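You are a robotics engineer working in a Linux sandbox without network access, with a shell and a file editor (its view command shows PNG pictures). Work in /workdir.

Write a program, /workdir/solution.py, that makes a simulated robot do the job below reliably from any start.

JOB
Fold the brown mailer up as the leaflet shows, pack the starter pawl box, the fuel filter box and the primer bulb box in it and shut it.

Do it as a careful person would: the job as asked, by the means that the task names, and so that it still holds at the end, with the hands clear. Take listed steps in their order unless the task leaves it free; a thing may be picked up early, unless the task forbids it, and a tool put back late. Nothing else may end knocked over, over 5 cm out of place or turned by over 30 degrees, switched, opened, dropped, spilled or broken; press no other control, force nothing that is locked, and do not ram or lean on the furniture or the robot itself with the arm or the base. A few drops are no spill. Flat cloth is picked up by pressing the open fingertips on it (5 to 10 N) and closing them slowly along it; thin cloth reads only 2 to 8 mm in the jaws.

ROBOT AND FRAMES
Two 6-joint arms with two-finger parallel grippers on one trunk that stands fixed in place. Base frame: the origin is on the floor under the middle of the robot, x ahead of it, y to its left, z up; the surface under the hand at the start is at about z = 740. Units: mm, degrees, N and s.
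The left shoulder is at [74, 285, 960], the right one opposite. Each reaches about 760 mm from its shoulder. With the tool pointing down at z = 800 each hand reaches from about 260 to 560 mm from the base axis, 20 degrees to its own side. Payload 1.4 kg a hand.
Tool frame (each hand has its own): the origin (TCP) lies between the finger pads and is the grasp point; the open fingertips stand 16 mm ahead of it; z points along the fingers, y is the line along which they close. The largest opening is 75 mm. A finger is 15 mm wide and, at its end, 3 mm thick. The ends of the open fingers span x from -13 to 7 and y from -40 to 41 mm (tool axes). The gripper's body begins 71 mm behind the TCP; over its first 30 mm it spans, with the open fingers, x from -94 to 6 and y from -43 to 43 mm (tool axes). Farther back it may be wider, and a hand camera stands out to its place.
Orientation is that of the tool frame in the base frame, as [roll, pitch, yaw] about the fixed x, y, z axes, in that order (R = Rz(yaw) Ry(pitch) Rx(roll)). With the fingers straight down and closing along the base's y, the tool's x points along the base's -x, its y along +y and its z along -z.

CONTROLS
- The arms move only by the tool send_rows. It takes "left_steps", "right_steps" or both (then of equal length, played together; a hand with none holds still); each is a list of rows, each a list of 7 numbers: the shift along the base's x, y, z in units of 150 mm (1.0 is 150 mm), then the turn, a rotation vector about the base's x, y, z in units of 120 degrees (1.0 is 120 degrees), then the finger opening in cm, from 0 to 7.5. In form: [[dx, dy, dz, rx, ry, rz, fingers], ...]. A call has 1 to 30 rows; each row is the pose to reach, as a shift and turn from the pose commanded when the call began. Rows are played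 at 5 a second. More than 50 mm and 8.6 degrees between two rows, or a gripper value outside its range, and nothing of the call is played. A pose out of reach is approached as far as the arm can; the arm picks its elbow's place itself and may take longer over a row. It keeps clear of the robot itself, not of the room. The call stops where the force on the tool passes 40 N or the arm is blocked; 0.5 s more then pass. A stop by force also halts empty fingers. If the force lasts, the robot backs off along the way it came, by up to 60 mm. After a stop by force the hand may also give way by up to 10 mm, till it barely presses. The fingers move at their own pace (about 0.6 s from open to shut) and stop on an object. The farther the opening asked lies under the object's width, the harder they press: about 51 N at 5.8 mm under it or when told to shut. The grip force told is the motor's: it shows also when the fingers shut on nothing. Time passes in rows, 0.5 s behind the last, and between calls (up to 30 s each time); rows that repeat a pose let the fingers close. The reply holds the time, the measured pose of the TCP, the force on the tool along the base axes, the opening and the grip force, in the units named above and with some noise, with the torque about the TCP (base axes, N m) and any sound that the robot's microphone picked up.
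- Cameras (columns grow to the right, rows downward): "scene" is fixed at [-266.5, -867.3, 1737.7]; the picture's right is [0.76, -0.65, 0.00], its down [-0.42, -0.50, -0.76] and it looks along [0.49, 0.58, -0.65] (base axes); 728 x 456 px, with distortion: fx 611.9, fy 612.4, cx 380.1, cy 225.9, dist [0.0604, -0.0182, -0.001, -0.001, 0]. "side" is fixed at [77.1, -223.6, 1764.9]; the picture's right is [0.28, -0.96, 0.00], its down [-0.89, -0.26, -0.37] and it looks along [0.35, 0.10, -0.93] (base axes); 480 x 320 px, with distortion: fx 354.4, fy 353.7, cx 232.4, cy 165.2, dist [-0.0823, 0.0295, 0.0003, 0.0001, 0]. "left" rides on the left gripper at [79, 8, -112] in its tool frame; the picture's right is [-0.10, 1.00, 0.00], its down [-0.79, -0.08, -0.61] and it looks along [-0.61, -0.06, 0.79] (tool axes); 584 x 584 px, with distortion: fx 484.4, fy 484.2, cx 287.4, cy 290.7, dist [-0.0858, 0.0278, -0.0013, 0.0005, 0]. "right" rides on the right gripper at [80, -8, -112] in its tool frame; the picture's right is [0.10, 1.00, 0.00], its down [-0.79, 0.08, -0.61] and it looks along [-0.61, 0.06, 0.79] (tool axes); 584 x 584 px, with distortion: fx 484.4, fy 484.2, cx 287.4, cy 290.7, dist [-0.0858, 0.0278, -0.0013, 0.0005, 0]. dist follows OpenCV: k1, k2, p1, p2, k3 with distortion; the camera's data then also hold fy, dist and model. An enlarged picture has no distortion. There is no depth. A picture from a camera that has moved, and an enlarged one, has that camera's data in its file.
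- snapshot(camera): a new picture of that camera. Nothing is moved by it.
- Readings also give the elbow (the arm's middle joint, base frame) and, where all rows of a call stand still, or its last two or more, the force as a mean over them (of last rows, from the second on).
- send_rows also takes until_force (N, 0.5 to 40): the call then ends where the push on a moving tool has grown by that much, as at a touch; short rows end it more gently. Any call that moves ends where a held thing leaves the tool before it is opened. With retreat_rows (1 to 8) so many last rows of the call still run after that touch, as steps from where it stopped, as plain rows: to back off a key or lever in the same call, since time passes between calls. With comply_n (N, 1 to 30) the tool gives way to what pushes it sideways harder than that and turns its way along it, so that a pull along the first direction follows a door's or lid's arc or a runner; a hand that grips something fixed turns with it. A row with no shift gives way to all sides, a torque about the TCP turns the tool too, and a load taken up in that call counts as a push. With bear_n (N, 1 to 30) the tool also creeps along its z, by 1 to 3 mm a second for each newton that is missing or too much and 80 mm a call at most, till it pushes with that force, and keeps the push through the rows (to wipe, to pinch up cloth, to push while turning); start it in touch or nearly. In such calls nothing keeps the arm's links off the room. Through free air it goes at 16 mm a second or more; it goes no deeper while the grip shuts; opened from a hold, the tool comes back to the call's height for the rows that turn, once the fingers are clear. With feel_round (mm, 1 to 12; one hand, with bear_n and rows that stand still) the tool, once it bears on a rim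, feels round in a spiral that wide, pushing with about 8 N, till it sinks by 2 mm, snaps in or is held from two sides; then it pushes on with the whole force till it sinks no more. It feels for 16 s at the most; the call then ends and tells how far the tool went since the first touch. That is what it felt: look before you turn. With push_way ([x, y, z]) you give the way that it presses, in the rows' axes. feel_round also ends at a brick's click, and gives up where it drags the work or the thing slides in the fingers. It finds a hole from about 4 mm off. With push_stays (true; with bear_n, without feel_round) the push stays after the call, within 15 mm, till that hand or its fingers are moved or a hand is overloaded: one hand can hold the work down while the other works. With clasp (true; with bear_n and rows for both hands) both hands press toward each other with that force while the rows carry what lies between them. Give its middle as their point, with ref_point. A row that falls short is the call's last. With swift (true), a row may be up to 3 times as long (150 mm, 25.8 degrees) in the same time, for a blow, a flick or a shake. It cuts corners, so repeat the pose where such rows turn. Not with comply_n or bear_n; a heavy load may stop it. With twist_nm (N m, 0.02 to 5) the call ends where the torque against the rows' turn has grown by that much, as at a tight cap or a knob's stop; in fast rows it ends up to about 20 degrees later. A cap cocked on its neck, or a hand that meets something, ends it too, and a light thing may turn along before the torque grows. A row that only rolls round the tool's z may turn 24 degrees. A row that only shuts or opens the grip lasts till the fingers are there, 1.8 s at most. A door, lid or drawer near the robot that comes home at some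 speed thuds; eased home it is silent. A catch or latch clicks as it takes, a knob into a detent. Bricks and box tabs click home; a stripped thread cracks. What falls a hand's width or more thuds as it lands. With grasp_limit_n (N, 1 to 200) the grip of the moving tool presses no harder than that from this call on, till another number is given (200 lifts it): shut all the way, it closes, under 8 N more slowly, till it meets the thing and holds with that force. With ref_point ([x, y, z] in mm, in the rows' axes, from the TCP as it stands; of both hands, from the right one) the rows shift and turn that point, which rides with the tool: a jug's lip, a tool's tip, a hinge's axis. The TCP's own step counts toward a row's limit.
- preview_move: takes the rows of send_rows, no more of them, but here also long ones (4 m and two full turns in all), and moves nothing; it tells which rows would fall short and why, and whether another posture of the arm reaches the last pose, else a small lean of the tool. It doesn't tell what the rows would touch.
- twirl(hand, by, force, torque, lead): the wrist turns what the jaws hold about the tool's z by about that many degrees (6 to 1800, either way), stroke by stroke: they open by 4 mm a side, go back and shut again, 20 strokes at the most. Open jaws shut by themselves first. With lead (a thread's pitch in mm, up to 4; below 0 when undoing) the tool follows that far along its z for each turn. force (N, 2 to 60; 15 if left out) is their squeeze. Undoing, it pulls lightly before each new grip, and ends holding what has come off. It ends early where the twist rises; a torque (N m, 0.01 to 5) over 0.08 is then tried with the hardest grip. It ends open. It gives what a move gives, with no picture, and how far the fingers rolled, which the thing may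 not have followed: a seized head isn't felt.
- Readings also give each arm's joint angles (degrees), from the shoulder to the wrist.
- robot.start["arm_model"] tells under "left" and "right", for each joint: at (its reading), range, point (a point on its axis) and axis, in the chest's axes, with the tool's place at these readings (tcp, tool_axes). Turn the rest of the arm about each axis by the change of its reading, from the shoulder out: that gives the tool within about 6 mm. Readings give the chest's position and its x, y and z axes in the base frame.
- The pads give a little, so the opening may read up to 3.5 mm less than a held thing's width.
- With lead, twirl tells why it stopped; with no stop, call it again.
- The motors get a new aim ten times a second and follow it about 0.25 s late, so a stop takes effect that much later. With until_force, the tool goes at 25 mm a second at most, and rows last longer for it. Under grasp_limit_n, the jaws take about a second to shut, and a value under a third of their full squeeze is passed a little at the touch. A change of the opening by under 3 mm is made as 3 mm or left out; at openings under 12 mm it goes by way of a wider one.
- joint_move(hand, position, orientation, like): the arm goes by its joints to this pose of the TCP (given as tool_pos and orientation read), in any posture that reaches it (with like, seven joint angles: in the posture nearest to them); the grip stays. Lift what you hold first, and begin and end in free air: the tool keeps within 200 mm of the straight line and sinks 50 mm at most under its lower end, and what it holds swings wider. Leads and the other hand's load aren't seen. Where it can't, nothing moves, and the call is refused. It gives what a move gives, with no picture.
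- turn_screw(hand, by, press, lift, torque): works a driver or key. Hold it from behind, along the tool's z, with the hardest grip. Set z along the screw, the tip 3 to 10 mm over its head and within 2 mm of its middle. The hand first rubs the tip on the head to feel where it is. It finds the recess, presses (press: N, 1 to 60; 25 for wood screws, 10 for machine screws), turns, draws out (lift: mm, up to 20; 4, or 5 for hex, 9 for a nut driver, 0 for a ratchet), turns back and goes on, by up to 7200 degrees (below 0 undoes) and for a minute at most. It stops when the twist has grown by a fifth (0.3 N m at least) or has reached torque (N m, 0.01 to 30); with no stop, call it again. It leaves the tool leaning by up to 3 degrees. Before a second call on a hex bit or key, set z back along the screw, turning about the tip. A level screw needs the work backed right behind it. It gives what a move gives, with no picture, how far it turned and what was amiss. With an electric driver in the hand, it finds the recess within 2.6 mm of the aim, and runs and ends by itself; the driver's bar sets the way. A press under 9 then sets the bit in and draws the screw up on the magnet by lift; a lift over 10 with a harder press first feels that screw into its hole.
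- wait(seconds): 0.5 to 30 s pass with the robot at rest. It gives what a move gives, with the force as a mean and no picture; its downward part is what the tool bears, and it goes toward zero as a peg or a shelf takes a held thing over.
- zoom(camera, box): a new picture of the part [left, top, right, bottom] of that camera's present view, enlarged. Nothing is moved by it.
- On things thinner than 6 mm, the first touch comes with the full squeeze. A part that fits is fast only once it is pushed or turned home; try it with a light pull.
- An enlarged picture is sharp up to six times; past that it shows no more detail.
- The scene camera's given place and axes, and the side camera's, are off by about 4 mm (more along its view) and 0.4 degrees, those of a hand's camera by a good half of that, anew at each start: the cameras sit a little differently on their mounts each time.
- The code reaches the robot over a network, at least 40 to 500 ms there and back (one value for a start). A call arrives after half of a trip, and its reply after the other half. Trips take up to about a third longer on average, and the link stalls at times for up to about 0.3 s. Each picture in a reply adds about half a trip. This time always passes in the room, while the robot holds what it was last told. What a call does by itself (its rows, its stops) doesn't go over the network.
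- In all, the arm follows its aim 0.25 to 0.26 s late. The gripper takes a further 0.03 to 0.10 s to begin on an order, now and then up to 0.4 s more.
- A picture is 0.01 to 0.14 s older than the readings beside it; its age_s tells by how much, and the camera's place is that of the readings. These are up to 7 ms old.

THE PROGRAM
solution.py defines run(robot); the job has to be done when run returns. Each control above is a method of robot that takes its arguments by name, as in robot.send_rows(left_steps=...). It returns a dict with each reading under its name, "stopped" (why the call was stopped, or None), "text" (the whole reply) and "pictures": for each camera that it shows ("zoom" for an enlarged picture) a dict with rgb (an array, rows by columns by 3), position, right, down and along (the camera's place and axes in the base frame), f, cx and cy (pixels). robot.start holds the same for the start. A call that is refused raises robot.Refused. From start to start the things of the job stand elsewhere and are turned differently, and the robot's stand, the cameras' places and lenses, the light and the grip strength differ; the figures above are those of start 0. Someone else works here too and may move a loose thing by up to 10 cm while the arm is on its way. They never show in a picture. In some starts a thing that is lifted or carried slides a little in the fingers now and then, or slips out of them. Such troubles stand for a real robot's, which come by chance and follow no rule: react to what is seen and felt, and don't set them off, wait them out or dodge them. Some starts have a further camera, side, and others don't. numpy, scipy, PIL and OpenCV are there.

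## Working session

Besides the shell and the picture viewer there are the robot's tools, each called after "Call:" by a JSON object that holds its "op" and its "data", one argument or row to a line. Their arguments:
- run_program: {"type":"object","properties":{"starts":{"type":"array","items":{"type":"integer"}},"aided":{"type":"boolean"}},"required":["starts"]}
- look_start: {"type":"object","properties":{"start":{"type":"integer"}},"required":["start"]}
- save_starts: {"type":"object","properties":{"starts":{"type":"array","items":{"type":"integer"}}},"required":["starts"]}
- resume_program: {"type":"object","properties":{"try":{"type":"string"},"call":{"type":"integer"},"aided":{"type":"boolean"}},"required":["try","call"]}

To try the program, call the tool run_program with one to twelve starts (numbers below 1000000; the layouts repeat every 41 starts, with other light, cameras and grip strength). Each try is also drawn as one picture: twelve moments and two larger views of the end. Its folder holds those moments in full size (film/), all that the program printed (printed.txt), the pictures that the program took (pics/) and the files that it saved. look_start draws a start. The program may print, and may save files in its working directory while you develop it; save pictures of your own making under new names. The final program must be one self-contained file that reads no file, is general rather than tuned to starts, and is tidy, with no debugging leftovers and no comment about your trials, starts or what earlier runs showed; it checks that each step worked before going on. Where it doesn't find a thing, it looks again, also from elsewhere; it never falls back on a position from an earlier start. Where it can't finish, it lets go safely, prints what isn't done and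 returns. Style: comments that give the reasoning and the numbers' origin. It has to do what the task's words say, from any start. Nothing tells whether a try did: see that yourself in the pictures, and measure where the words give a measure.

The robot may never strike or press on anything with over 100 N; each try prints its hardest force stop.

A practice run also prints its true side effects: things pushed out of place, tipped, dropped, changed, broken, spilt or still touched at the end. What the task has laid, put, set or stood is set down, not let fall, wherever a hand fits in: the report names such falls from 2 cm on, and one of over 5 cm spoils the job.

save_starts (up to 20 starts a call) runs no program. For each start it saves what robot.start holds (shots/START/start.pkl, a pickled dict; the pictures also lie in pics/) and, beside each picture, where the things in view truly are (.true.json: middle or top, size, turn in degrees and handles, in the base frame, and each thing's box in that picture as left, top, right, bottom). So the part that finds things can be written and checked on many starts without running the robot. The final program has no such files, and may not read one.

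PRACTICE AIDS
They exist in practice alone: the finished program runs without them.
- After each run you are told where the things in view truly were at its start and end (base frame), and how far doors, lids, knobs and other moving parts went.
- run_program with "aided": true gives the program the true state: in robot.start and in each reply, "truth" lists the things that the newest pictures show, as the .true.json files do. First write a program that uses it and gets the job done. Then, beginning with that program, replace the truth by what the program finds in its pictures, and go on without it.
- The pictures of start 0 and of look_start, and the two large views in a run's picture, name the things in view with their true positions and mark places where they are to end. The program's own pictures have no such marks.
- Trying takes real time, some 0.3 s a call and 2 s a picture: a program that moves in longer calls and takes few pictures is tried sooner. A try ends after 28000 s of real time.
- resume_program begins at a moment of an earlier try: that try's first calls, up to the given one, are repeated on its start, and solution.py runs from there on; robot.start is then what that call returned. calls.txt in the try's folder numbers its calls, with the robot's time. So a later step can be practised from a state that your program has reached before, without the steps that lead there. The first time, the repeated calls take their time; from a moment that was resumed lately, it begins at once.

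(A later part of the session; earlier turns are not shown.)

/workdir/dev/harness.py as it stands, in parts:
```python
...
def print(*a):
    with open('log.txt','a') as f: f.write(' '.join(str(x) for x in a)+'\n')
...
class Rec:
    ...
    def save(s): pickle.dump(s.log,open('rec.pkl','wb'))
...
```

```bash
cd /workdir; cat src/h_lid.py; cat src/f_job.py
```

```text
    # ------------------------------------------------------------ the lid

    def crimp(self, name, crease, R, path, gap):
        """Lead a flap round with one fingertip while the other finger stays behind the lid, then squeeze to `gap`.

        `path` lists the flap's angle and the force it takes there.
        """
        rig, radius = self.rig, 44
        for angle, force in path:
            rig.move(**{name: Step(crease.polar(radius, angle, 3), R, radius * sind(max(angle, 90)) + 11, crease.turned(0, -force, angle),
                                   np.sign(R[:, 1] @ crease.up))}, speed=14)
            self.note(f'push {angle}', name)
        rig.move(**{name: Step(crease.at(-radius, gap / 2), opening=gap)}, grasp_limit_n=45, pause=4)
        self.note(f'crimped', name)

    def fold_wing(self, name):
        """Pushed from behind, the lid would give way before the wing; so the first bend is made by turning a pinch."""
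        rig, m, s = self.rig, self.mailer, -self.rig.arms[name].side
        wing = "wing" + TAGS[name]
        crease, R = Crease(m, wing, 178), leaning(m.way(s, 0), 68, m.way(s, 0))

        def pinched(angle, radius=16, **options):
            return Step(crease.polar(radius, angle), turn(cross(crease.out, crease.up), angle) @ R, **options)

        self.travel(name, pinched(0, 70, opening=50))
        rig.move(**{name: pinched(0)})
        rig.move(**{name: Step(opening=0)}, grasp_limit_n=30, pause=3)
        self.note('pinched', name)
        for angle in (35, 70, 100, 75, 50):
            rig.move(**{name: pinched(angle)}, speed=20)
            self.note(f'turn {angle}', name)
        rig.move(**{name: [Step(opening=30), Step(), pinched(50, 72)]})
        self.note('released', name)
        crease = Crease(m, wing, 174)
        rig.move(**{name: Step(crease.at(72, 22), R, 55, finger=np.sign(R[:, 1] @ crease.up))})
        self.crimp(name, crease, R, ((30, 0), (55, 1), (80, 2), (105, 2), (125, 2), (142, 1.5)), 14)
        rig.move(**{name: Step(crease.at(-44, 33), opening=OPEN)}, pause=1)
        self.note('opened', name)
        rig.move(**{name: Step(crease.at(-44, 33) - 100 * R[:, 2])})
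        m.angles[wing] = 90

    def tuck_crease(self, lid, aside=0.0):
        return Crease(self.mailer.bent(lid=lid, back=90), "tuck", aside)

    def lid_axes(self, name, angle, lean=28):
        """Tool axes with the jaws along v, turned by `angle` from upright as the lid turns, and leaning a little aside."""
        m, s = self.mailer, -self.rig.arms[name].side
        return turn(m.way(1, 0), angle) @ leaning(m.way(s, 0), lean, m.way(s, 0))

    def fold_tuck(self, name):
        """Break the tuck's crease by turning a pinch on it, while drawing the lid back so that the lid's own crease is spared.

        Each step lists the hand's turn, the lid's angle, and the newtons on the 110 mm lid that balance the bend and draw it back.
        """
        rig, m = self.rig, self.mailer

        def crease(lid):
            return self.tuck_crease(lid, -30 * rig.arms[name].side)

        R, other = self.lid_axes(name, 0, 42), partner(name)
        held = rig.arms[other].pose()[0]
        self.travel(name, Step(crease(-2).polar(30, 0) - 55 * R[:, 2], R, 50))
        rig.move(**{name: Step(crease(-2).polar(30, 0))})
        rig.settle(name)
        rig.move(**{name: Step(opening=0)}, grasp_limit_n=50, pause=3)
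        self.note('pinched', name)
        for angle, lid, bend, back in ((15, 0, 2, 0), (30, 0, 2.5, 0), (50, -3, 2, .7), (70, -11, 1.8, 2), (83, -24, 1.7, 3),
                                       (65, -10, .3, 0), (53, -3, 0, 0)):
            pull = crease(lid).way(0, -bend - back)
            rig.move(**{name: Step(crease(lid).polar(30, angle - lid), self.lid_axes(name, angle, 42),
                                   push=pull, moment=m.way(bend * 110, 0)),
                        other: Step(push=-(9 + back) * UP - pull)}, speed=18)
            self.note(f'turn {angle}', name, other)
        m.x, m.y = m.at(0, (rig.arms[other].pose()[0] - held) @ m.way(0, 1))[:2]
        rig.move(**{name: [Step(opening=30), Step(), Step(crease(-3).polar(80, 56))]})
        m.angles["tuck"] = 55
        self.note('released', name)

    def hook(self, name, lid, tuck, radius, hand, bend, shut):
        """The step that has one fingertip on the tuck and the other on the lid. `bend` and `shut` are the creases' moments."""
        crease, R = self.tuck_crease(lid), self.lid_axes(name, hand)
        front = np.sign(R[:, 1] @ crease.up)
        across, tip = front * R[:, 1], crease.polar(radius, tuck, MID)
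        gap = (tip - crease.at(0, 0)) @ crease.up / (across @ crease.up)
        lever = 110 + (tip - gap * across - crease.origin) @ crease.out
        on_tuck = crease.turned(0, -bend / radius, tuck)
        on_lid = max(0, shut - bend * (1 + 110 * cosd(tuck) / radius)) / lever * crease.up if shut else np.zeros(3)
        moment = cross(gap / 2 * across, on_tuck - on_lid)
        return Step(tip - 6 * R[:, 0], R, min(OPEN, gap) if shut else OPEN, on_tuck + on_lid, front, moment)

    def catch_tuck(self, name):
        """Push the tuck past a right angle with one finger, and hold it there with the other finger behind the lid."""
        rig, crease, R = self.rig, self.tuck_crease(0), self.lid_axes(name, 0)
        self.travel(name, Step(crease.at(48, 28), R, OPEN, finger=np.sign(R[:, 1] @ crease.up)))
        for lid, tuck, bend in ((-3.5, 54, 10), (1, 68, 70), (4, 82, 125), (4, 96, 170), (1, 110, 195)):
            rig.move(**{name: self.hook(name, lid, tuck, 43, 0, bend, 0)}, speed=14)
            self.note(f'push {tuck}', name)
        rig.move(**{name: self.hook(name, 5, 116, 44, 0, 195, 110)}, speed=14, grasp_limit_n=200, pause=1)
        self.note('hooked', name)

    def close_lid(self, name):
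        """Swing the lid down with the tuck held at 114 degrees, which takes its edge inside the front wall.

        At 76 degrees the wall keeps the tuck in, so the lower finger slips out while the upper one stays on the lid.
        """
        rig, m = self.rig, self.mailer
        steps = [self.hook(name, lid, tuck, radius, hand, 170, shut) for lid, tuck, radius, hand, shut in (
            (14, 114, 43, 0, 280), (24, 114, 42, 0, 370), (34, 114, 41, 0, 380), (45, 114, 39, 4, 360),
            (56, 114, 38, 14, 330), (67, 114, 35, 23, 300), (76, 112, 32, 28, 280))]
        crease = Crease(m, "lid")
        upper = -np.sign(self.lid_axes(name, 0)[:, 1] @ crease.up)
        for lid, hand, gap in ((78, 14, 54), (80, 0, 62), (82, -8, 75)):
            R = self.lid_axes(name, hand)
            steps.append(Step(crease.polar(66, lid, MID) - 6 * R[:, 0], R, gap, crease.turned(0, -4, lid), upper))
        rig.lead(name, steps, speed=14)
        self.press_lid(name)

    def lid_pressing(self, name, lid, force=0.0):
        """The step that has one finger of the open hand on the lid's middle."""
        crease, R = Crease(self.mailer, "lid"), self.lid_axes(name, -8)
        return Step(crease.polar(66, lid, MID) - 6 * R[:, 0], R, OPEN, -force * UP, -np.sign(self.lid_axes(name, 0)[:, 1] @ crease.up))

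    def press_lid(self, name):
        """Press the lid home. The hand's height tells better than a picture whether it is: 73 mm then, and 1 more a degree."""
        for force in (6, 14):
            self.rig.move(**{name: self.lid_pressing(name, 90, force)}, speed=12)
            self.note(f'press {force}', name)
        height = self.rig.arms[name].pose()[0][2] - BENCH
        self.lift_off(name)
        if height > 78:
            raise Trouble("the lid does not go right down")


# ---------------------------------------------------------------- the job

POKE = 4.0  # the opening for pushing: nearly shut, but with no squeeze that could nip the card
TOUCH = 5.0  # from the middle of the fingertips to the middle plane of a panel that they push


def leaning(way, degrees, camera):
    """Tool axes for a hand that leans from its fingertips toward `way`, with its camera on the side `camera`."""
    return tool_axes(-cosd(degrees) * UP - sind(degrees) * unit(way), x=camera)


class Crease:
    """A panel's crease. Places are given by how far out from it they are and how far above the parent's outer face."""

    def __init__(self, mailer, panel, aside=0.0):
        parent, point, outward, _ = PANELS[panel]
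        R, shift = mailer.frames()[parent]
        self.out, self.up, self.along = R @ [*outward, 0], R[:, 2], R @ [abs(outward[1]), abs(outward[0]), 0]
        self.origin = shift + R @ [*point, 0] + aside * self.along

    def leaning(self, degrees):
        """Tool axes for a hand that leans outward, square to the crease, with its camera toward the robot."""
        return leaning(self.out, degrees, self.along * np.sign(self.along @ BACKWARD))

    def at(self, out, up):
        return self.origin + self.way(out, up)

    def way(self, out, up):
        return out * self.out + up * self.up

    def polar(self, radius, angle, behind=0.0):
        """A point on the panel when bent by `angle`, or `behind` its middle plane on the outer side."""
        return self.at(0, MID) + self.turned(radius, behind, angle)

    def turned(self, radial, behind, angle):
        return self.way(radial * cosd(angle) + behind * sind(angle), radial * sind(angle) - behind * cosd(angle))

    def angle_at(self, P, behind=0.0):
        """How far the panel is bent when it touches P."""
        d = P - self.at(0, MID)
        out, up = d @ self.out, d @ self.up
        return wrap(np.degrees(np.arctan2(up, out) + np.arcsin(behind / max(np.hypot(out, up), 10))) - 90) + 90


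def sighting(side, camera, target, over=28, way=None):
    """The step that puts a hand's camera at one point and has it see another, `over` degrees off the fingers' line.

    The fingertips show at 32 degrees, so less than that is seen whole. The camera stands on the side `way` of the hand.
    """
    sight = unit(np.subtract(target, camera))
    R = tool_axes(sight, x=-UP if way is None else way) @ turn([0, 1, 0], over)
    return Step(camera - R @ [80, 8 * side, -128], R, OPEN)


class Job:
    def __init__(self, robot):
        self.rig = Rig(robot)
        self.mailer = self.bench = None
        self.samples, self.views, self.boxes, self.flaps = [], [], {}, ()
        self.station = self.stage = Mailer(398, 0, -90)
        self.random = np.random.default_rng(0)

    def rest(self, name):
        """Where a hand waits: high on its own side, its camera on the place where the mailer is finished."""
        side = self.rig.arms[name].side
        return sighting(side, self.station.at(-330 * side, -50, 370), self.station.at(0, 15, 45), 25)

    def park(self, *names):
        for name in names:
            arm, rest = self.rig.arms[name], self.rest(name)
            if np.linalg.norm(arm.step.P - rest.P) > 8:
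                self.travel(name, rest, pause=1)
            if arm.adrift:
                self.rig.jump(name, rest.P + 5 * UP, rest.R)

    def off_things(self, points):
        """Distance from the things on the bench that are not part of the job. The tallest, the leaflet, leans away."""
        return Chart.read(self.bench.free, points) + .25 * (points[:, 2] - BENCH)

    def room(self, name, opening):
        """A function that tells how much room (mm) the arm has at given joint angles."""
        arm, other = self.rig.arms[name], self.rig.arms[partner(name)]
        things = cKDTree(np.vstack([self.mailer.points()] + [box.points() for box in self.boxes.values()]))
        others, sizes = map(np.concatenate, zip(*(arm_balls(other.side, q, other.gap) for q in (other.q, other.aim))))

        def room(q):
            centres, radii = arm.balls(q, opening)
            if arm.holding:
                centres, radii = np.vstack([centres, arm.model.pose(q)[0] + 22 * UP]), np.r_[radii, 45]
            apart = np.linalg.norm(centres[:, None] - others, axis=2) - sizes - 15
            free = np.min([things.query(centres)[0], centres[:, 2] - BENCH, apart.min(1), self.off_things(centres)], 0)
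            return min((free - radii).min(), arm.clearance(q) + 5)
        return room

    def travel(self, name, step, pause=0):
        """Go through free air to `step`, by the shortest of a few routes that keeps clear of everything known."""
        arm = self.rig.arms[name]
        ends = arm.step, step.after(arm.step)
        room = self.room(name, max(end.opening for end in ends))
        first, last = (self.rig.solve(name, end.P, end.R) for end in ends)

        def detours(end):
            steps = [Step(end.P + shift, end.R, end.opening) for up in (0, 45, 100, 170)
                     for shift in ([0, 0, up], [-60, 0, up], [0, 90 * arm.side, up], [-90, 120 * arm.side, up])]
            return [(s, q) for s in steps for q in [arm.model.joints(s.P, s.R)] if margin(q) > 0]

        def least(a, b, enough=20.0):
            """The least room on a leg; near the route's ends no more is asked than they have themselves."""
            count = int(np.degrees(abs(b - a).max()) / 4) + 2
            return min(min(room(q), enough) - min(enough, *(r + 1.5 * np.degrees(abs(q - end).max()) for r, end in tight))
                       for q in np.linspace(a, b, count))

        tight = [(room(q), q) for q in (first, last)]
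        starts, goals = ([(s, q, least(q, end)) for s, q in detours(e)] for e, end in zip(ends, (first, last)))
        routes = sorted(((a, b) for a in starts for b in goals),
                        key=lambda r: np.abs(np.diff([first, r[0][1], r[1][1], last], axis=0)).max(1).sum()
                        + 1e-4 * np.linalg.norm([r[0][0].P - ends[0].P, r[1][0].P - ends[1].P]))
        best = -np.inf, [ends[1]]
        for a, b in routes:
            score = min(a[2], b[2])
            if score > best[0]:
                score = min(score, least(a[1], b[1]))
                best = max(best, (score, [s for s, end in zip((a[0], b[0]), ends) if any(s.P != end.P)] + [ends[1]]), key=lambda r: r[0])
            if best[0] > -2:
                break
        self.log('travel', name, best[0], len(best[1]), [r for r, q in tight])
        return self.rig.move(**{name: best[1]}, by_joints=True, speed=40, pause=pause)

    def hand_view(self, name):
        arm, other = self.rig.arms[name], self.rig.arms[partner(name)]
        view = View(self.rig.robot.snapshot(camera=name)["pictures"][name])
        view.hide_own_fingers(*arm.read_pose, arm.gap)
        view.stance = Stance(arm, view)
        self.place_camera(view)
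        view.hide_balls(*arm_balls(other.side, other.q, other.gap))
        return view

    def place_camera(self, view):
        view.C, view.R = view.stance.camera(self.rig.arms[view.stance.name].model)

    def overview(self, rings):
        """Pictures of the bench from high above, each arm swinging round its shoulder."""
        views = []
        for outward, radius, height, pitch in rings:
            steps = {}
            for name, arm in self.rig.arms.items():
                out = heading(outward * arm.side)
                P = mount_point(arm.side) * [1, 1, 0] + radius * out + (BENCH + height) * UP
                steps[name] = Step(P, leaning(-out, pitch, -out), OPEN)
                if arm.step is None:
                    self.rig.jump(name, steps[name].P + 5 * UP, steps[name].R)
            self.rig.move(**steps, by_joints=True, speed=40, pause=2)
            views += [self.hand_view(name) for name in HANDS]
        return views

    def learn_from(self, views):
        """Keep those pictures of the flat blank whose outline fits, as samples for the calibration."""
        for view in views:
            fit = camera_over_blank(view, self.mailer)
            if fit is None and (view.kind == CARD).mean() > .04:
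                place, _ = fit_shape([self.card_evidence(view)], lambda x: Mailer(*x), self.mailer.place(), [40, 40, 6], (32, 16, 8))
                fit = camera_over_blank(view, Mailer(*place))
            if fit is not None:
                self.samples.append(Sample(view, fit))

    def card_evidence(self, view):
        """Brown counts as card only in front of the bare bench: the wall and the leaflet's pictures are brown too."""
        card = view.kind == CARD
        if self.bench is not None:
            pixels = np.mgrid[4:card.shape[0]:8, 4:card.shape[1]:8][::-1].transpose(1, 2, 0)
            behind = view.on_level(pixels.reshape(-1, 2), BENCH).reshape(*pixels.shape[:2], 3)
            bare = (Chart.read(self.bench.inland, behind) > 10) & (Chart.read(self.bench.free, behind) > 5)
            card &= cv2.resize(bare.astype(np.uint8), card.shape[::-1]) > 0
        return Evidence(view, card, view.kind == TEAL)

    def look_round(self):
        views = self.overview([(60, 220, 240, 0), (45, 290, 330, 22), (-12, 290, 330, 22), (10, 220, 240, 0), (-35, 220, 240, 0)])
        self.rig.move(**{name: self.rest(name) for name in HANDS}, by_joints=True, speed=40, pause=2)
        return views + [self.hand_view(name) for name in HANDS]

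    def take_stock(self):
        """Find the blank, the boxes and the free bench, and calibrate the arms on the blank."""
        views = self.look_round()
        scene = View(self.rig.robot.snapshot(camera="scene")["pictures"]["scene"])
        blank = find_blank([scene]) or find_blank(views + [scene])
        if blank is None:
            raise Trouble("the flat mailer was not found")
        self.mailer, self.samples = blank, []
        self.learn_from(views)
        for last in (False, True):
            self.fit_arms(6 if last else 1)
            for view in views:
                self.place_camera(view)
            self.boxes = {key: box for key in PARTS for box in [find_box(views, key)] if box}
            self.bench = Bench(views, [scene], [self.mailer, *self.boxes.values()])
            if not last:
                self.survey()
        for key in PARTS.keys() - self.boxes.keys():
            self.seek_box(key)

    def fit_arms(self, least):
        """Calibrate, leaving out pictures whose outline was matched falsely; true ones miss by 1 to 3 spreads."""
        for _ in range(3):
            if min(sum(s.stance.name == name for s in self.samples) for name in HANDS) < least:
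                break
            self.mailer, misfit = calibrate(self.rig.arms, self.samples, self.mailer, (10, 10, 2))
            self.log('calibrated', self.mailer.place(), len(misfit), misfit.max())
            if misfit.max() < 6:
                return
            self.samples = [s for s, e in zip(self.samples, misfit) if e < max(6, misfit.max() / 5)]
        raise Trouble("the arms could not be calibrated on the blank")

    def survey_poses(self, name, count):
        """Hand poses that look at the flat blank and differ as much as can be in their joint angles."""
        arm, m, room = self.rig.arms[name], self.mailer, self.room(name, OPEN)
        border = np.array([m.at(u, v) for u, v in BORDER[::20]])
        random, found = self.random, []
        for _ in range(4000):
            P = m.at(random.uniform(-200, 200), random.uniform(-150, 230), random.uniform(55, 150))
            facing = heading(random.uniform(-120, 120) - 30 * arm.side)
            R = tool_axes([random.uniform(-.2, 1), -arm.side * random.uniform(-.3, 1.3), -1], x=-facing)
            camera, sight = P + R @ [80, 0, -128], R @ [-.61, 0, .79]
            body = P + np.array([[-94, 43, -87], [-94, -43, -87], [105, 0, -128], [-44, 0, -200]]) @ R.T
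            abroad = np.linalg.norm((body - m.at(0, 0))[:, :2], axis=1).max()
            if sight[2] > -.7 or body[:, 0].min() < 200 or body[:, 2].min() < BENCH + 80 or abroad > 300:
                continue
            seen = (border - camera) @ np.stack([R @ [-.79, 0, -.61], R[:, 1], sight], 1)
            seen = seen[:, :2] / seen[:, 2:]
            seen = seen[(seen[:, 0] > -.55) & (seen[:, 0] < -.08) & (abs(seen[:, 1]) < .55)]
            q = arm.model.joints(P, R)
            if len(seen) >= 22 and seen.std(0).min() > .09 and margin(q) > 5 and (P[1] - m.y) * arm.side > -80 and room(q) > 25:
                found.append((q, Step(P, R, OPEN)))
            if len(found) == 80:
                break
        joints = np.array([q for q, _ in found]) / np.radians([20, 20, 25, 30, 25, 70])
        chosen = [int(np.linalg.norm(joints - joints.mean(0), axis=1).argmin())]
        while len(chosen) < min(count, len(found)):
            chosen.append(int(np.linalg.norm(joints[:, None] - joints[chosen], axis=2).min(1).argmax()))
        return [found[i][1] for i in sorted(chosen, key=lambda i: joints[i, 5])]

    def survey(self):
        """Look at the flat blank from many hand poses, to learn from it where the hands truly are."""
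        for name in HANDS:
            for step in self.survey_poses(name, 7):
                self.travel(name, step, pause=1)
                self.learn_from([self.hand_view(name)])
            self.park(name)

    def ease(self, name, poses):
        """How easily an arm takes these poses: the least of its joints' margins (degrees) and of its room from the body (mm)."""
        arm, least = self.rig.arms[name], 90.0
        for P, R in poses:
            q = arm.model.joints(P, R)
            if margin(q) <= 0:
                return margin(q)
            least = min(least, margin(q), arm.clearance(q) - 5)
        return least

    def observe(self, *flaps, hands=HANDS):
        """Look at the mailer with the parked hands, and fit its place and the angles of the named flaps."""
        self.views = [self.hand_view(name) for name in hands]
        self.mailer = fit_mailer([self.card_evidence(view) for view in self.views], self.mailer, flaps)
        return self.mailer.angles

    def confirm(self, name):
        """Before a hand touches the mailer, the parked one checks that nobody has moved it meanwhile. Gives what it saw."""
        seen = fit_mailer([self.card_evidence(self.hand_view(partner(name)))], self.mailer, ())
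        if np.linalg.norm(seen.place() - self.mailer.place()) > 20:
            raise Trouble("the mailer has been moved")
        return seen
```

View /workdir/runs/105_start146/film.png

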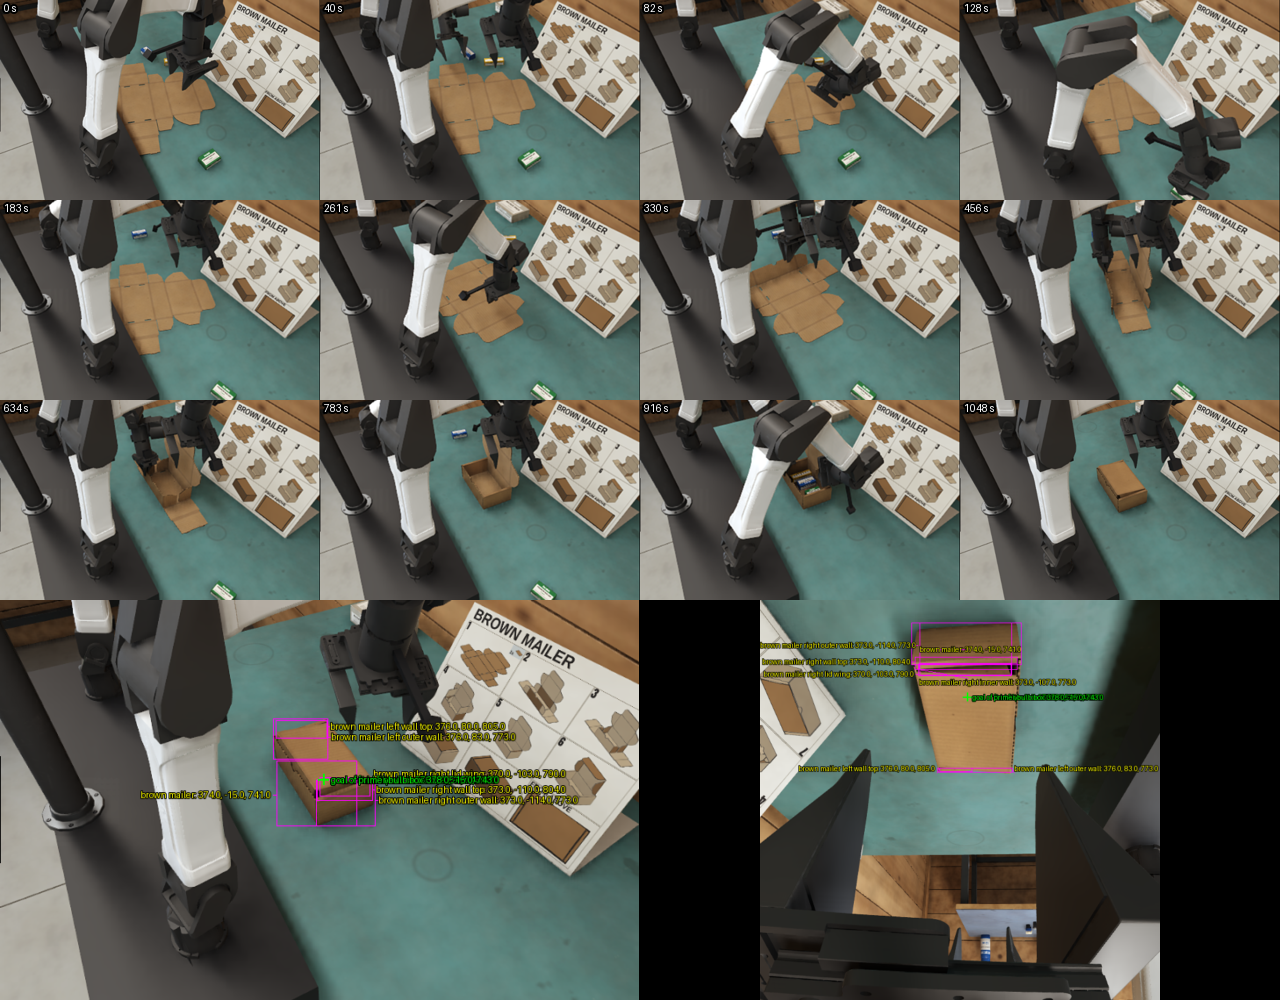

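```bash
cd /workdir; tail -40 runs/105_start146/calls.txt | cut -c1-260; ls runs/105_start146/pics | tail -16
```

```text
524 987.6 s send_rows
525 989.7 s send_rows
526 990.9 s send_rows
527 992.6 s send_rows
528 994.0 s send_rows
529 994.9 s send_rows
530 996.4 s send_rows
531 998.0 s send_rows
532 999.3 s send_rows
533 1000.8 s send_rows
534 1002.4 s send_rows
535 1003.7 s send_rows
536 1005.3 s send_rows
537 1006.6 s send_rows
538 1009.0 s send_rows
539 1013.1 s send_rows
540 1014.2 s send_rows
541 1015.3 s send_rows
542 1016.5 s send_rows
543 1017.4 s send_rows
544 1018.4 s send_rows
545 1019.7 s send_rows
546 1022.5 s send_rows
547 1025.3 s send_rows
548 1026.4 s send_rows
549 1028.1 s send_rows
550 1029.7 s send_rows
551 1031.4 s send_rows
552 1032.7 s send_rows
553 1034.3 s send_rows
554 1036.0 s send_rows
555 1037.5 s send_rows
556 1039.1 s send_rows
557 1040.4 s send_rows
558 1041.5 s send_rows
559 1042.7 s send_rows
560 1044.8 s send_rows
561 1047.2 s send_rows
562 1047.5 s snapshot
563 1047.8 s snapshot
543_left.json
543_left.png
544_right.json
544_right.png
546_left.json
546_left.png
573_left.json
573_left.png
574_right.json
574_right.png
576_left.json
576_left.png
616_left.json
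616_left.png
617_right.json
617_right.png
```

```bash
cd /workdir; python3 -c "
from PIL import Image
import glob
a=[Image.open('runs/105_start146/pics/%s.png'%n) for n in ('616_left','617_right')]
f=sorted(glob.glob('runs/105_start146/film/*'))
print(f)
b=Image.open(f[-1]); print(b.size)
W=Image.new('RGB',(1168,584))
for i,x in enumerate(a): W.paste(x,(584*i,0))
W.save('/tmp/v.png')
"; cat src/b_rig.py
```

```text
['runs/105_start146/film/00_0s.png', 'runs/105_start146/film/01_40s.png', 'runs/105_start146/film/02_82s.png', 'runs/105_start146/film/03_128s.png', 'runs/105_start146/film/04_183s.png', 'runs/105_start146/film/05_261s.png', 'runs/105_start146/film/06_330s.png', 'runs/105_start146/film/07_456s.png', 'runs/105_start146/film/08_634s.png', 'runs/105_start146/film/09_783s.png', 'runs/105_start146/film/10_916s.png', 'runs/105_start146/film/11_1048s.png']
(640, 400)


# ---------------------------------------------------------------- moving the arms

# The joints act as springs (N m per radian) behind some friction (the angle by which each trails its aim).
STIFFNESS = np.array([80.0, 80, 80, 10, 10, 10])
FRICTION = np.radians([.23, .7, .45, .45, .45, .33])
MOST_LAG = 92.0  # the robot takes an arm for blocked when it trails its aim by some 105 mm
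OPEN = 75.0


class Step:
    """A point on a hand's way: fingertip place, tool axes, opening, and the force to exert there."""

    def __init__(self, P=None, R=None, opening=None, push=(0, 0, 0), finger=0, moment=(0, 0, 0)):
        self.P = None if P is None else np.asarray(P, float)
        self.push = np.r_[push, moment] if len(push) == 3 else push
        self.R, self.opening, self.finger = R, opening, finger

    def after(self, last):
        """This step in full: what it leaves out stays as in the last, and a place given for one finger becomes the middle's."""
        R = last.R if self.R is None else self.R
        opening = last.opening if self.opening is None else self.opening
        return Step(last.P if self.P is None else self.P - self.finger * opening / 2 * R[:, 1], R, opening, self.push)


class Arm:
    def __init__(self, name):
        self.name, self.side = name, 1 if name == "left" else -1
        self.model = ArmModel(self.side)
        self.q = self.goal = self.aim = None  # joint angles: as read, as wanted, as commanded
        self.way, self.moved = np.zeros(6), np.zeros(6)
        self.step = None
        self.opening = self.gap = OPEN
        self.adrift = False  # after a stop, the aim is known only roughly
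        self.holding = None
        self.refused = []  # joint angles at which the robot ended a move, for nearing itself

    def read(self, reply):
        R = Rotation.from_euler("xyz", reply[self.name + "_orientation"], degrees=True).as_matrix()
        self.read_pose = np.array(reply[self.name + "_tool_pos"]) + TIP_AHEAD * R[:, 2], R
        q = inverse(self.side, *self.read_pose)
        if q is None:
            a = np.array(reply[self.name + "_joint angles"])
            q = np.radians([-self.side * a[0], a[1], a[3], a[4], self.side * (a[5] - 90), -self.side * a[6]])
        if self.q is not None:
            self.moved = np.where(abs(q - self.q) > np.radians(.1), np.sign(q - self.q), self.moved)
        self.q, self.gap = q, reply[self.name + "_opening"]
        self.force = np.array(reply[self.name + "_ft_force"])

    def pose(self):
        return self.model.pose(self.q, self.moved, weight_torques(self.side, self.q) - self.strain())

    def balls(self, q, opening):
        """The balls that cover the arm, where they truly are at these joint readings."""
        centres, radii = arm_balls(self.side, q + self.model.zero, opening)
        return centres + self.model.pose(q)[0] - chain(self.side, q + self.model.zero)[0], radii

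    def clearance(self, q):
        """Room (mm) from the robot's own body; there is none within some 8 degrees of a pose that it refused."""
        return min([body_clearance(self.side, q)] + [4 * np.degrees(abs(q - bad).max()) - 30 for bad in self.refused])

    def strain(self):
        """Joint torques beyond friction: what the arm presses with."""
        if self.aim is None:
            return np.zeros(6)
        lag = self.aim - self.q
        return STIFFNESS * (lag - np.clip(lag, -FRICTION, FRICTION))

    def push(self):
        """The force at the fingertips that best explains the strain."""
        P, _, points, axes = chain(self.side, self.q)
        scatter = STIFFNESS * FRICTION
        return np.linalg.lstsq(np.cross(axes, P - points) / 1000 / scatter[:, None], self.strain() / scatter, rcond=None)[0]

    def load(self, q, push):
        """Joint torques that give the fingertips this push."""
        P, _, points, axes = chain(self.side, q)
        return np.c_[np.cross(axes, P - points), axes][:, :len(push)] @ push / 1000

    def give(self, way):
        """How many mm the fingertips yield for each newton along this way."""
        torques = self.load(self.q, way)
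        return 1000 * torques @ (torques * (1 / STIFFNESS + self.model.flex))

    def command(self, q, push):
        """The aim that brings the joints to q: ahead of it by their friction and by the spring the push needs."""
        change = q - self.goal
        moving = abs(change) > np.radians(.08)
        self.way = np.where(moving, np.sign(change), self.way)
        self.goal = np.where(moving, q, self.goal)
        give = self.load(q, push) * (1 / STIFFNESS + self.model.flex)
        give *= MOST_LAG / max(MOST_LAG, np.linalg.norm(chain(self.side, q + give)[0] - chain(self.side, q)[0]))
        aim = q + self.way * (FRICTION + ArmModel.PLAY) + give
        short = 4 - body_clearance(self.side, aim)
        if 0 < short < 40:
            P, R = chain(self.side, aim)[:2]
            aim = inverse(self.side, P - short * BACKWARD, R)
        return np.clip(aim, LOW + np.radians(.7), HIGH - np.radians(.7))


class Rig:
    """Both arms, moved in true coordinates."""

    def __init__(self, robot):
        self.robot = robot
        self.arms = {name: Arm(name) for name in HANDS}
        self.heard = []
        self.take(robot.start)

    def take(self, reply):
        self.reply = reply
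        for arm in self.arms.values():
            arm.read(reply)
        self.heard += [line for line in reply["text"].split("\n") if line.startswith("heard")]

    def wait(self, seconds):
        self.take(self.robot.wait(seconds=seconds))

    def jump(self, name, P, R):
        """Go by the joints through free air; this also tells exactly what the arm's aim is."""
        arm = self.arms[name]
        q = arm.model.joints(np.asarray(P, float), R)
        tip, axes = chain(arm.side, q)[:2]
        a = np.degrees(q)
        self.take(self.robot.joint_move(
            hand=name, position=(tip - TIP_AHEAD * axes[:, 2]).tolist(),
            orientation=Rotation.from_matrix(axes).as_euler("xyz", degrees=True).tolist(),
            like=[-arm.side * a[0], a[1], 0, a[2], a[3], 90 + arm.side * a[4], -arm.side * a[5]]))
        arm.goal, arm.aim, arm.way, arm.adrift = q, q, np.zeros(6), False
        arm.step = Step(np.asarray(P, float), R, arm.opening)

    def move(self, speed=20.0, pause=0, by_joints=False, **ways):
        """Lead the hands through their steps together, at about `speed` mm a row. Tells whether all was played."""
        options = {k: ways.pop(k) for k in list(ways) if k not in HANDS}
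        ways = {name: way if isinstance(way, list) else [way] for name, way in ways.items()}
        rows, last = {name: [] for name in ways}, {name: self.arms[name].step for name in ways}
        for k in range(max(len(way) for way in ways.values())):
            legs = {name: (last[name], way[min(k, len(way) - 1)].after(last[name])) for name, way in ways.items()}
            count = max(self.length(name, *leg, speed, by_joints) for name, leg in legs.items())
            for name, (a, b) in legs.items():
                for f in np.arange(1, count + 1) / count:
                    if by_joints:
                        q = (1 - f) * self.solve(name, a.P, a.R) + f * self.solve(name, b.P, b.R)
                    else:
                        q = self.solve(name, a.P + f * (b.P - a.P), Rotation.from_rotvec(f * rotvec(b.R @ a.R.T)).as_matrix() @ a.R)
                    rows[name].append((q, a.push + f * (b.push - a.push), b.opening))
                last[name] = b
        for name, planned in rows.items():
            arm = self.arms[name]
            aims = [(arm.command(q, push), opening) for q, push, opening in planned]
            rows[name], arm.step = aims + aims[-1:] * pause, last[name]
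        return self.play(rows, **options)

    def lead(self, name, steps, most=20.0, **options):
        """Follow steps under a load that is only roughly known: each is aimed beyond by what the last ones fell short."""
        beyond = np.zeros(3)
        for step in steps:
            self.move(**{name: Step(step.P + beyond, step.R, step.opening, step.push, step.finger)}, **options)
            self.note(f'lead {beyond}', name)
            beyond = beyond - .7 * (self.miss(name) + beyond)
            beyond *= most / max(most, np.linalg.norm(beyond))

    def length(self, name, a, b, speed, by_joints):
        far = np.linalg.norm(b.P - a.P) + 2.5 * np.linalg.norm(b.push[:3] - a.push[:3])
        angle = np.linalg.norm(rotvec(b.R @ a.R.T))
        if by_joints:
            angle = abs(self.solve(name, a.P, a.R) - self.solve(name, b.P, b.R)).max()
        return int(max(1, np.ceil(far / speed), np.ceil(np.degrees(angle) / min(7, speed / 3))))

    def solve(self, name, P, R):
        """Joint angles for a pose. Just beyond the arm's range the fingertips still go to P, and the hand leans a little."""
        arm = self.arms[name]
        q = arm.model.joints(P, R)
        if margin(q) >= 1:
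            return q

        def errors(q):
            at, axes = arm.model.pose(q)
            return np.r_[at - P, np.degrees(rotvec(axes @ R.T)) / 5]

        bounds = LOW + np.radians(1), HIGH - np.radians(1)
        fit = least_squares(errors, np.clip(arm.q if q is None else q, *bounds), bounds=bounds, ftol=1e-4)
        if np.linalg.norm(fit.fun) > 3:
            raise Trouble(f"the {name} hand cannot reach {np.round(P)}")
        return fit.x

    def play(self, rows, **options):
        """Send joint aims as rows, split so that none exceeds the 50 mm and 8.6 degrees allowed."""
        def tcp(name, q):
            P, R = chain(self.arms[name].side, q)[:2]
            return P - TIP_AHEAD * R[:, 2], R

        fine = {name: [] for name in rows}
        before = {name: self.arms[name].aim for name in rows}
        for k in range(len(next(iter(rows.values())))):
            ends = [(tcp(name, before[name]), tcp(name, rows[name][k][0])) for name in rows]
            count = int(max(max(np.linalg.norm(b[0] - a[0]) / 44, np.linalg.norm(rotvec(b[1] @ a[1].T)) / .13) for a, b in ends)) + 1
            for name in rows:
                q, opening = rows[name][k]
                fine[name] += [(before[name] + (q - before[name]) * i / count, opening) for i in range(1, count + 1)]
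                before[name] = q
        for first in range(0, len(next(iter(fine.values()))), 30):
            steps, played = {}, {}
            for name, part in fine.items():
                arm, part = self.arms[name], part[first:first + 30]
                P0, R0 = tcp(name, arm.aim)
                poses = [(*tcp(name, q), opening) for q, opening in part]
                steps[name + "_steps"] = [[*((P - P0) / 150).tolist(), *(np.degrees(rotvec(R @ R0.T)) / 120).tolist(), float(opening) / 10]
                                          for P, R, opening in poses]
                played[name] = [(arm.aim, arm.opening)] + part
            try:
                self.take(self.robot.send_rows(**steps, **options))
            except self.robot.Refused as refusal:
                self.break_off({name: aims[0] for name, aims in played.items()})
                raise Trouble(f"a move was refused: {refusal}")
            if stopped := self.reply["stopped"]:  # the robot now aims both arms where they stand
                self.break_off({name: (arm.q, arm.opening) for name, arm in self.arms.items()})
                if "left the tool" in stopped:
                    return False
                raise Trouble(f"a move was stopped: {stopped}")
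            if short := re.search(r"(\w+) hand out of reach.*?row (\d+).*?short by ([\d.]+) mm", self.reply["text"]):
                name, row, missing = short[1], int(short[2]), float(short[3])  # the call ended part of the way through this row
                (a, _), (b, opening) = played[name][row - 1:row + 1]
                share = missing / max(missing, 1, np.linalg.norm(tcp(name, b)[0] - tcp(name, a)[0]))
                self.break_off({hand: aims[row] for hand, aims in played.items()} | {name: (b + share * (a - b), opening)})
                if "robot's body" in self.reply["text"]:
                    self.arms[name].refused.append(b)
                raise Trouble("a move fell short")
            for name, aims in played.items():
                self.arms[name].aim, self.arms[name].opening = aims[-1]
        return True

    def break_off(self, aims):
        """A move did not run to its end. Go on from these aims and openings, which are right only roughly."""
        for name, (aim, opening) in aims.items():
            arm = self.arms[name]
            arm.goal, arm.aim, arm.opening, arm.way, arm.adrift = arm.q, aim, opening, np.zeros(6), True
            arm.step = Step(*arm.pose(), opening)

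    def miss(self, name):
        """How far the fingertips are from where they were sent."""
        arm = self.arms[name]
        return arm.pose()[0] - arm.step.P

    def settle(self, *names, within=1.5, tries=4):
        """In free air: nudge the joints until the fingertips are where they were sent.

        Friction scatters, so a nudge starts out too weak and grows only for a joint that has not got there.
        """
        effort = {name: np.zeros(6) for name in names}
        for _ in range(tries):
            rows = {}
            for name in names:
                arm = self.arms[name]
                if np.linalg.norm(self.miss(name)) < within:
                    continue
                arm.goal = self.solve(name, arm.step.P, arm.step.R)
                error = arm.goal + ArmModel.PLAY * arm.moved - arm.q
                way = np.sign(error) * (abs(error) > np.radians([.1, .1, .1, .15, .15, .3]))
                arm.way = effort[name] = way * np.where(way * effort[name] > 0, abs(effort[name]) + .3, .75)
                rows[name] = [(np.where(way == 0, arm.q, arm.goal + arm.way * (FRICTION + ArmModel.PLAY)), arm.opening)]
            if not rows:
                return
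            self.play(rows)
```

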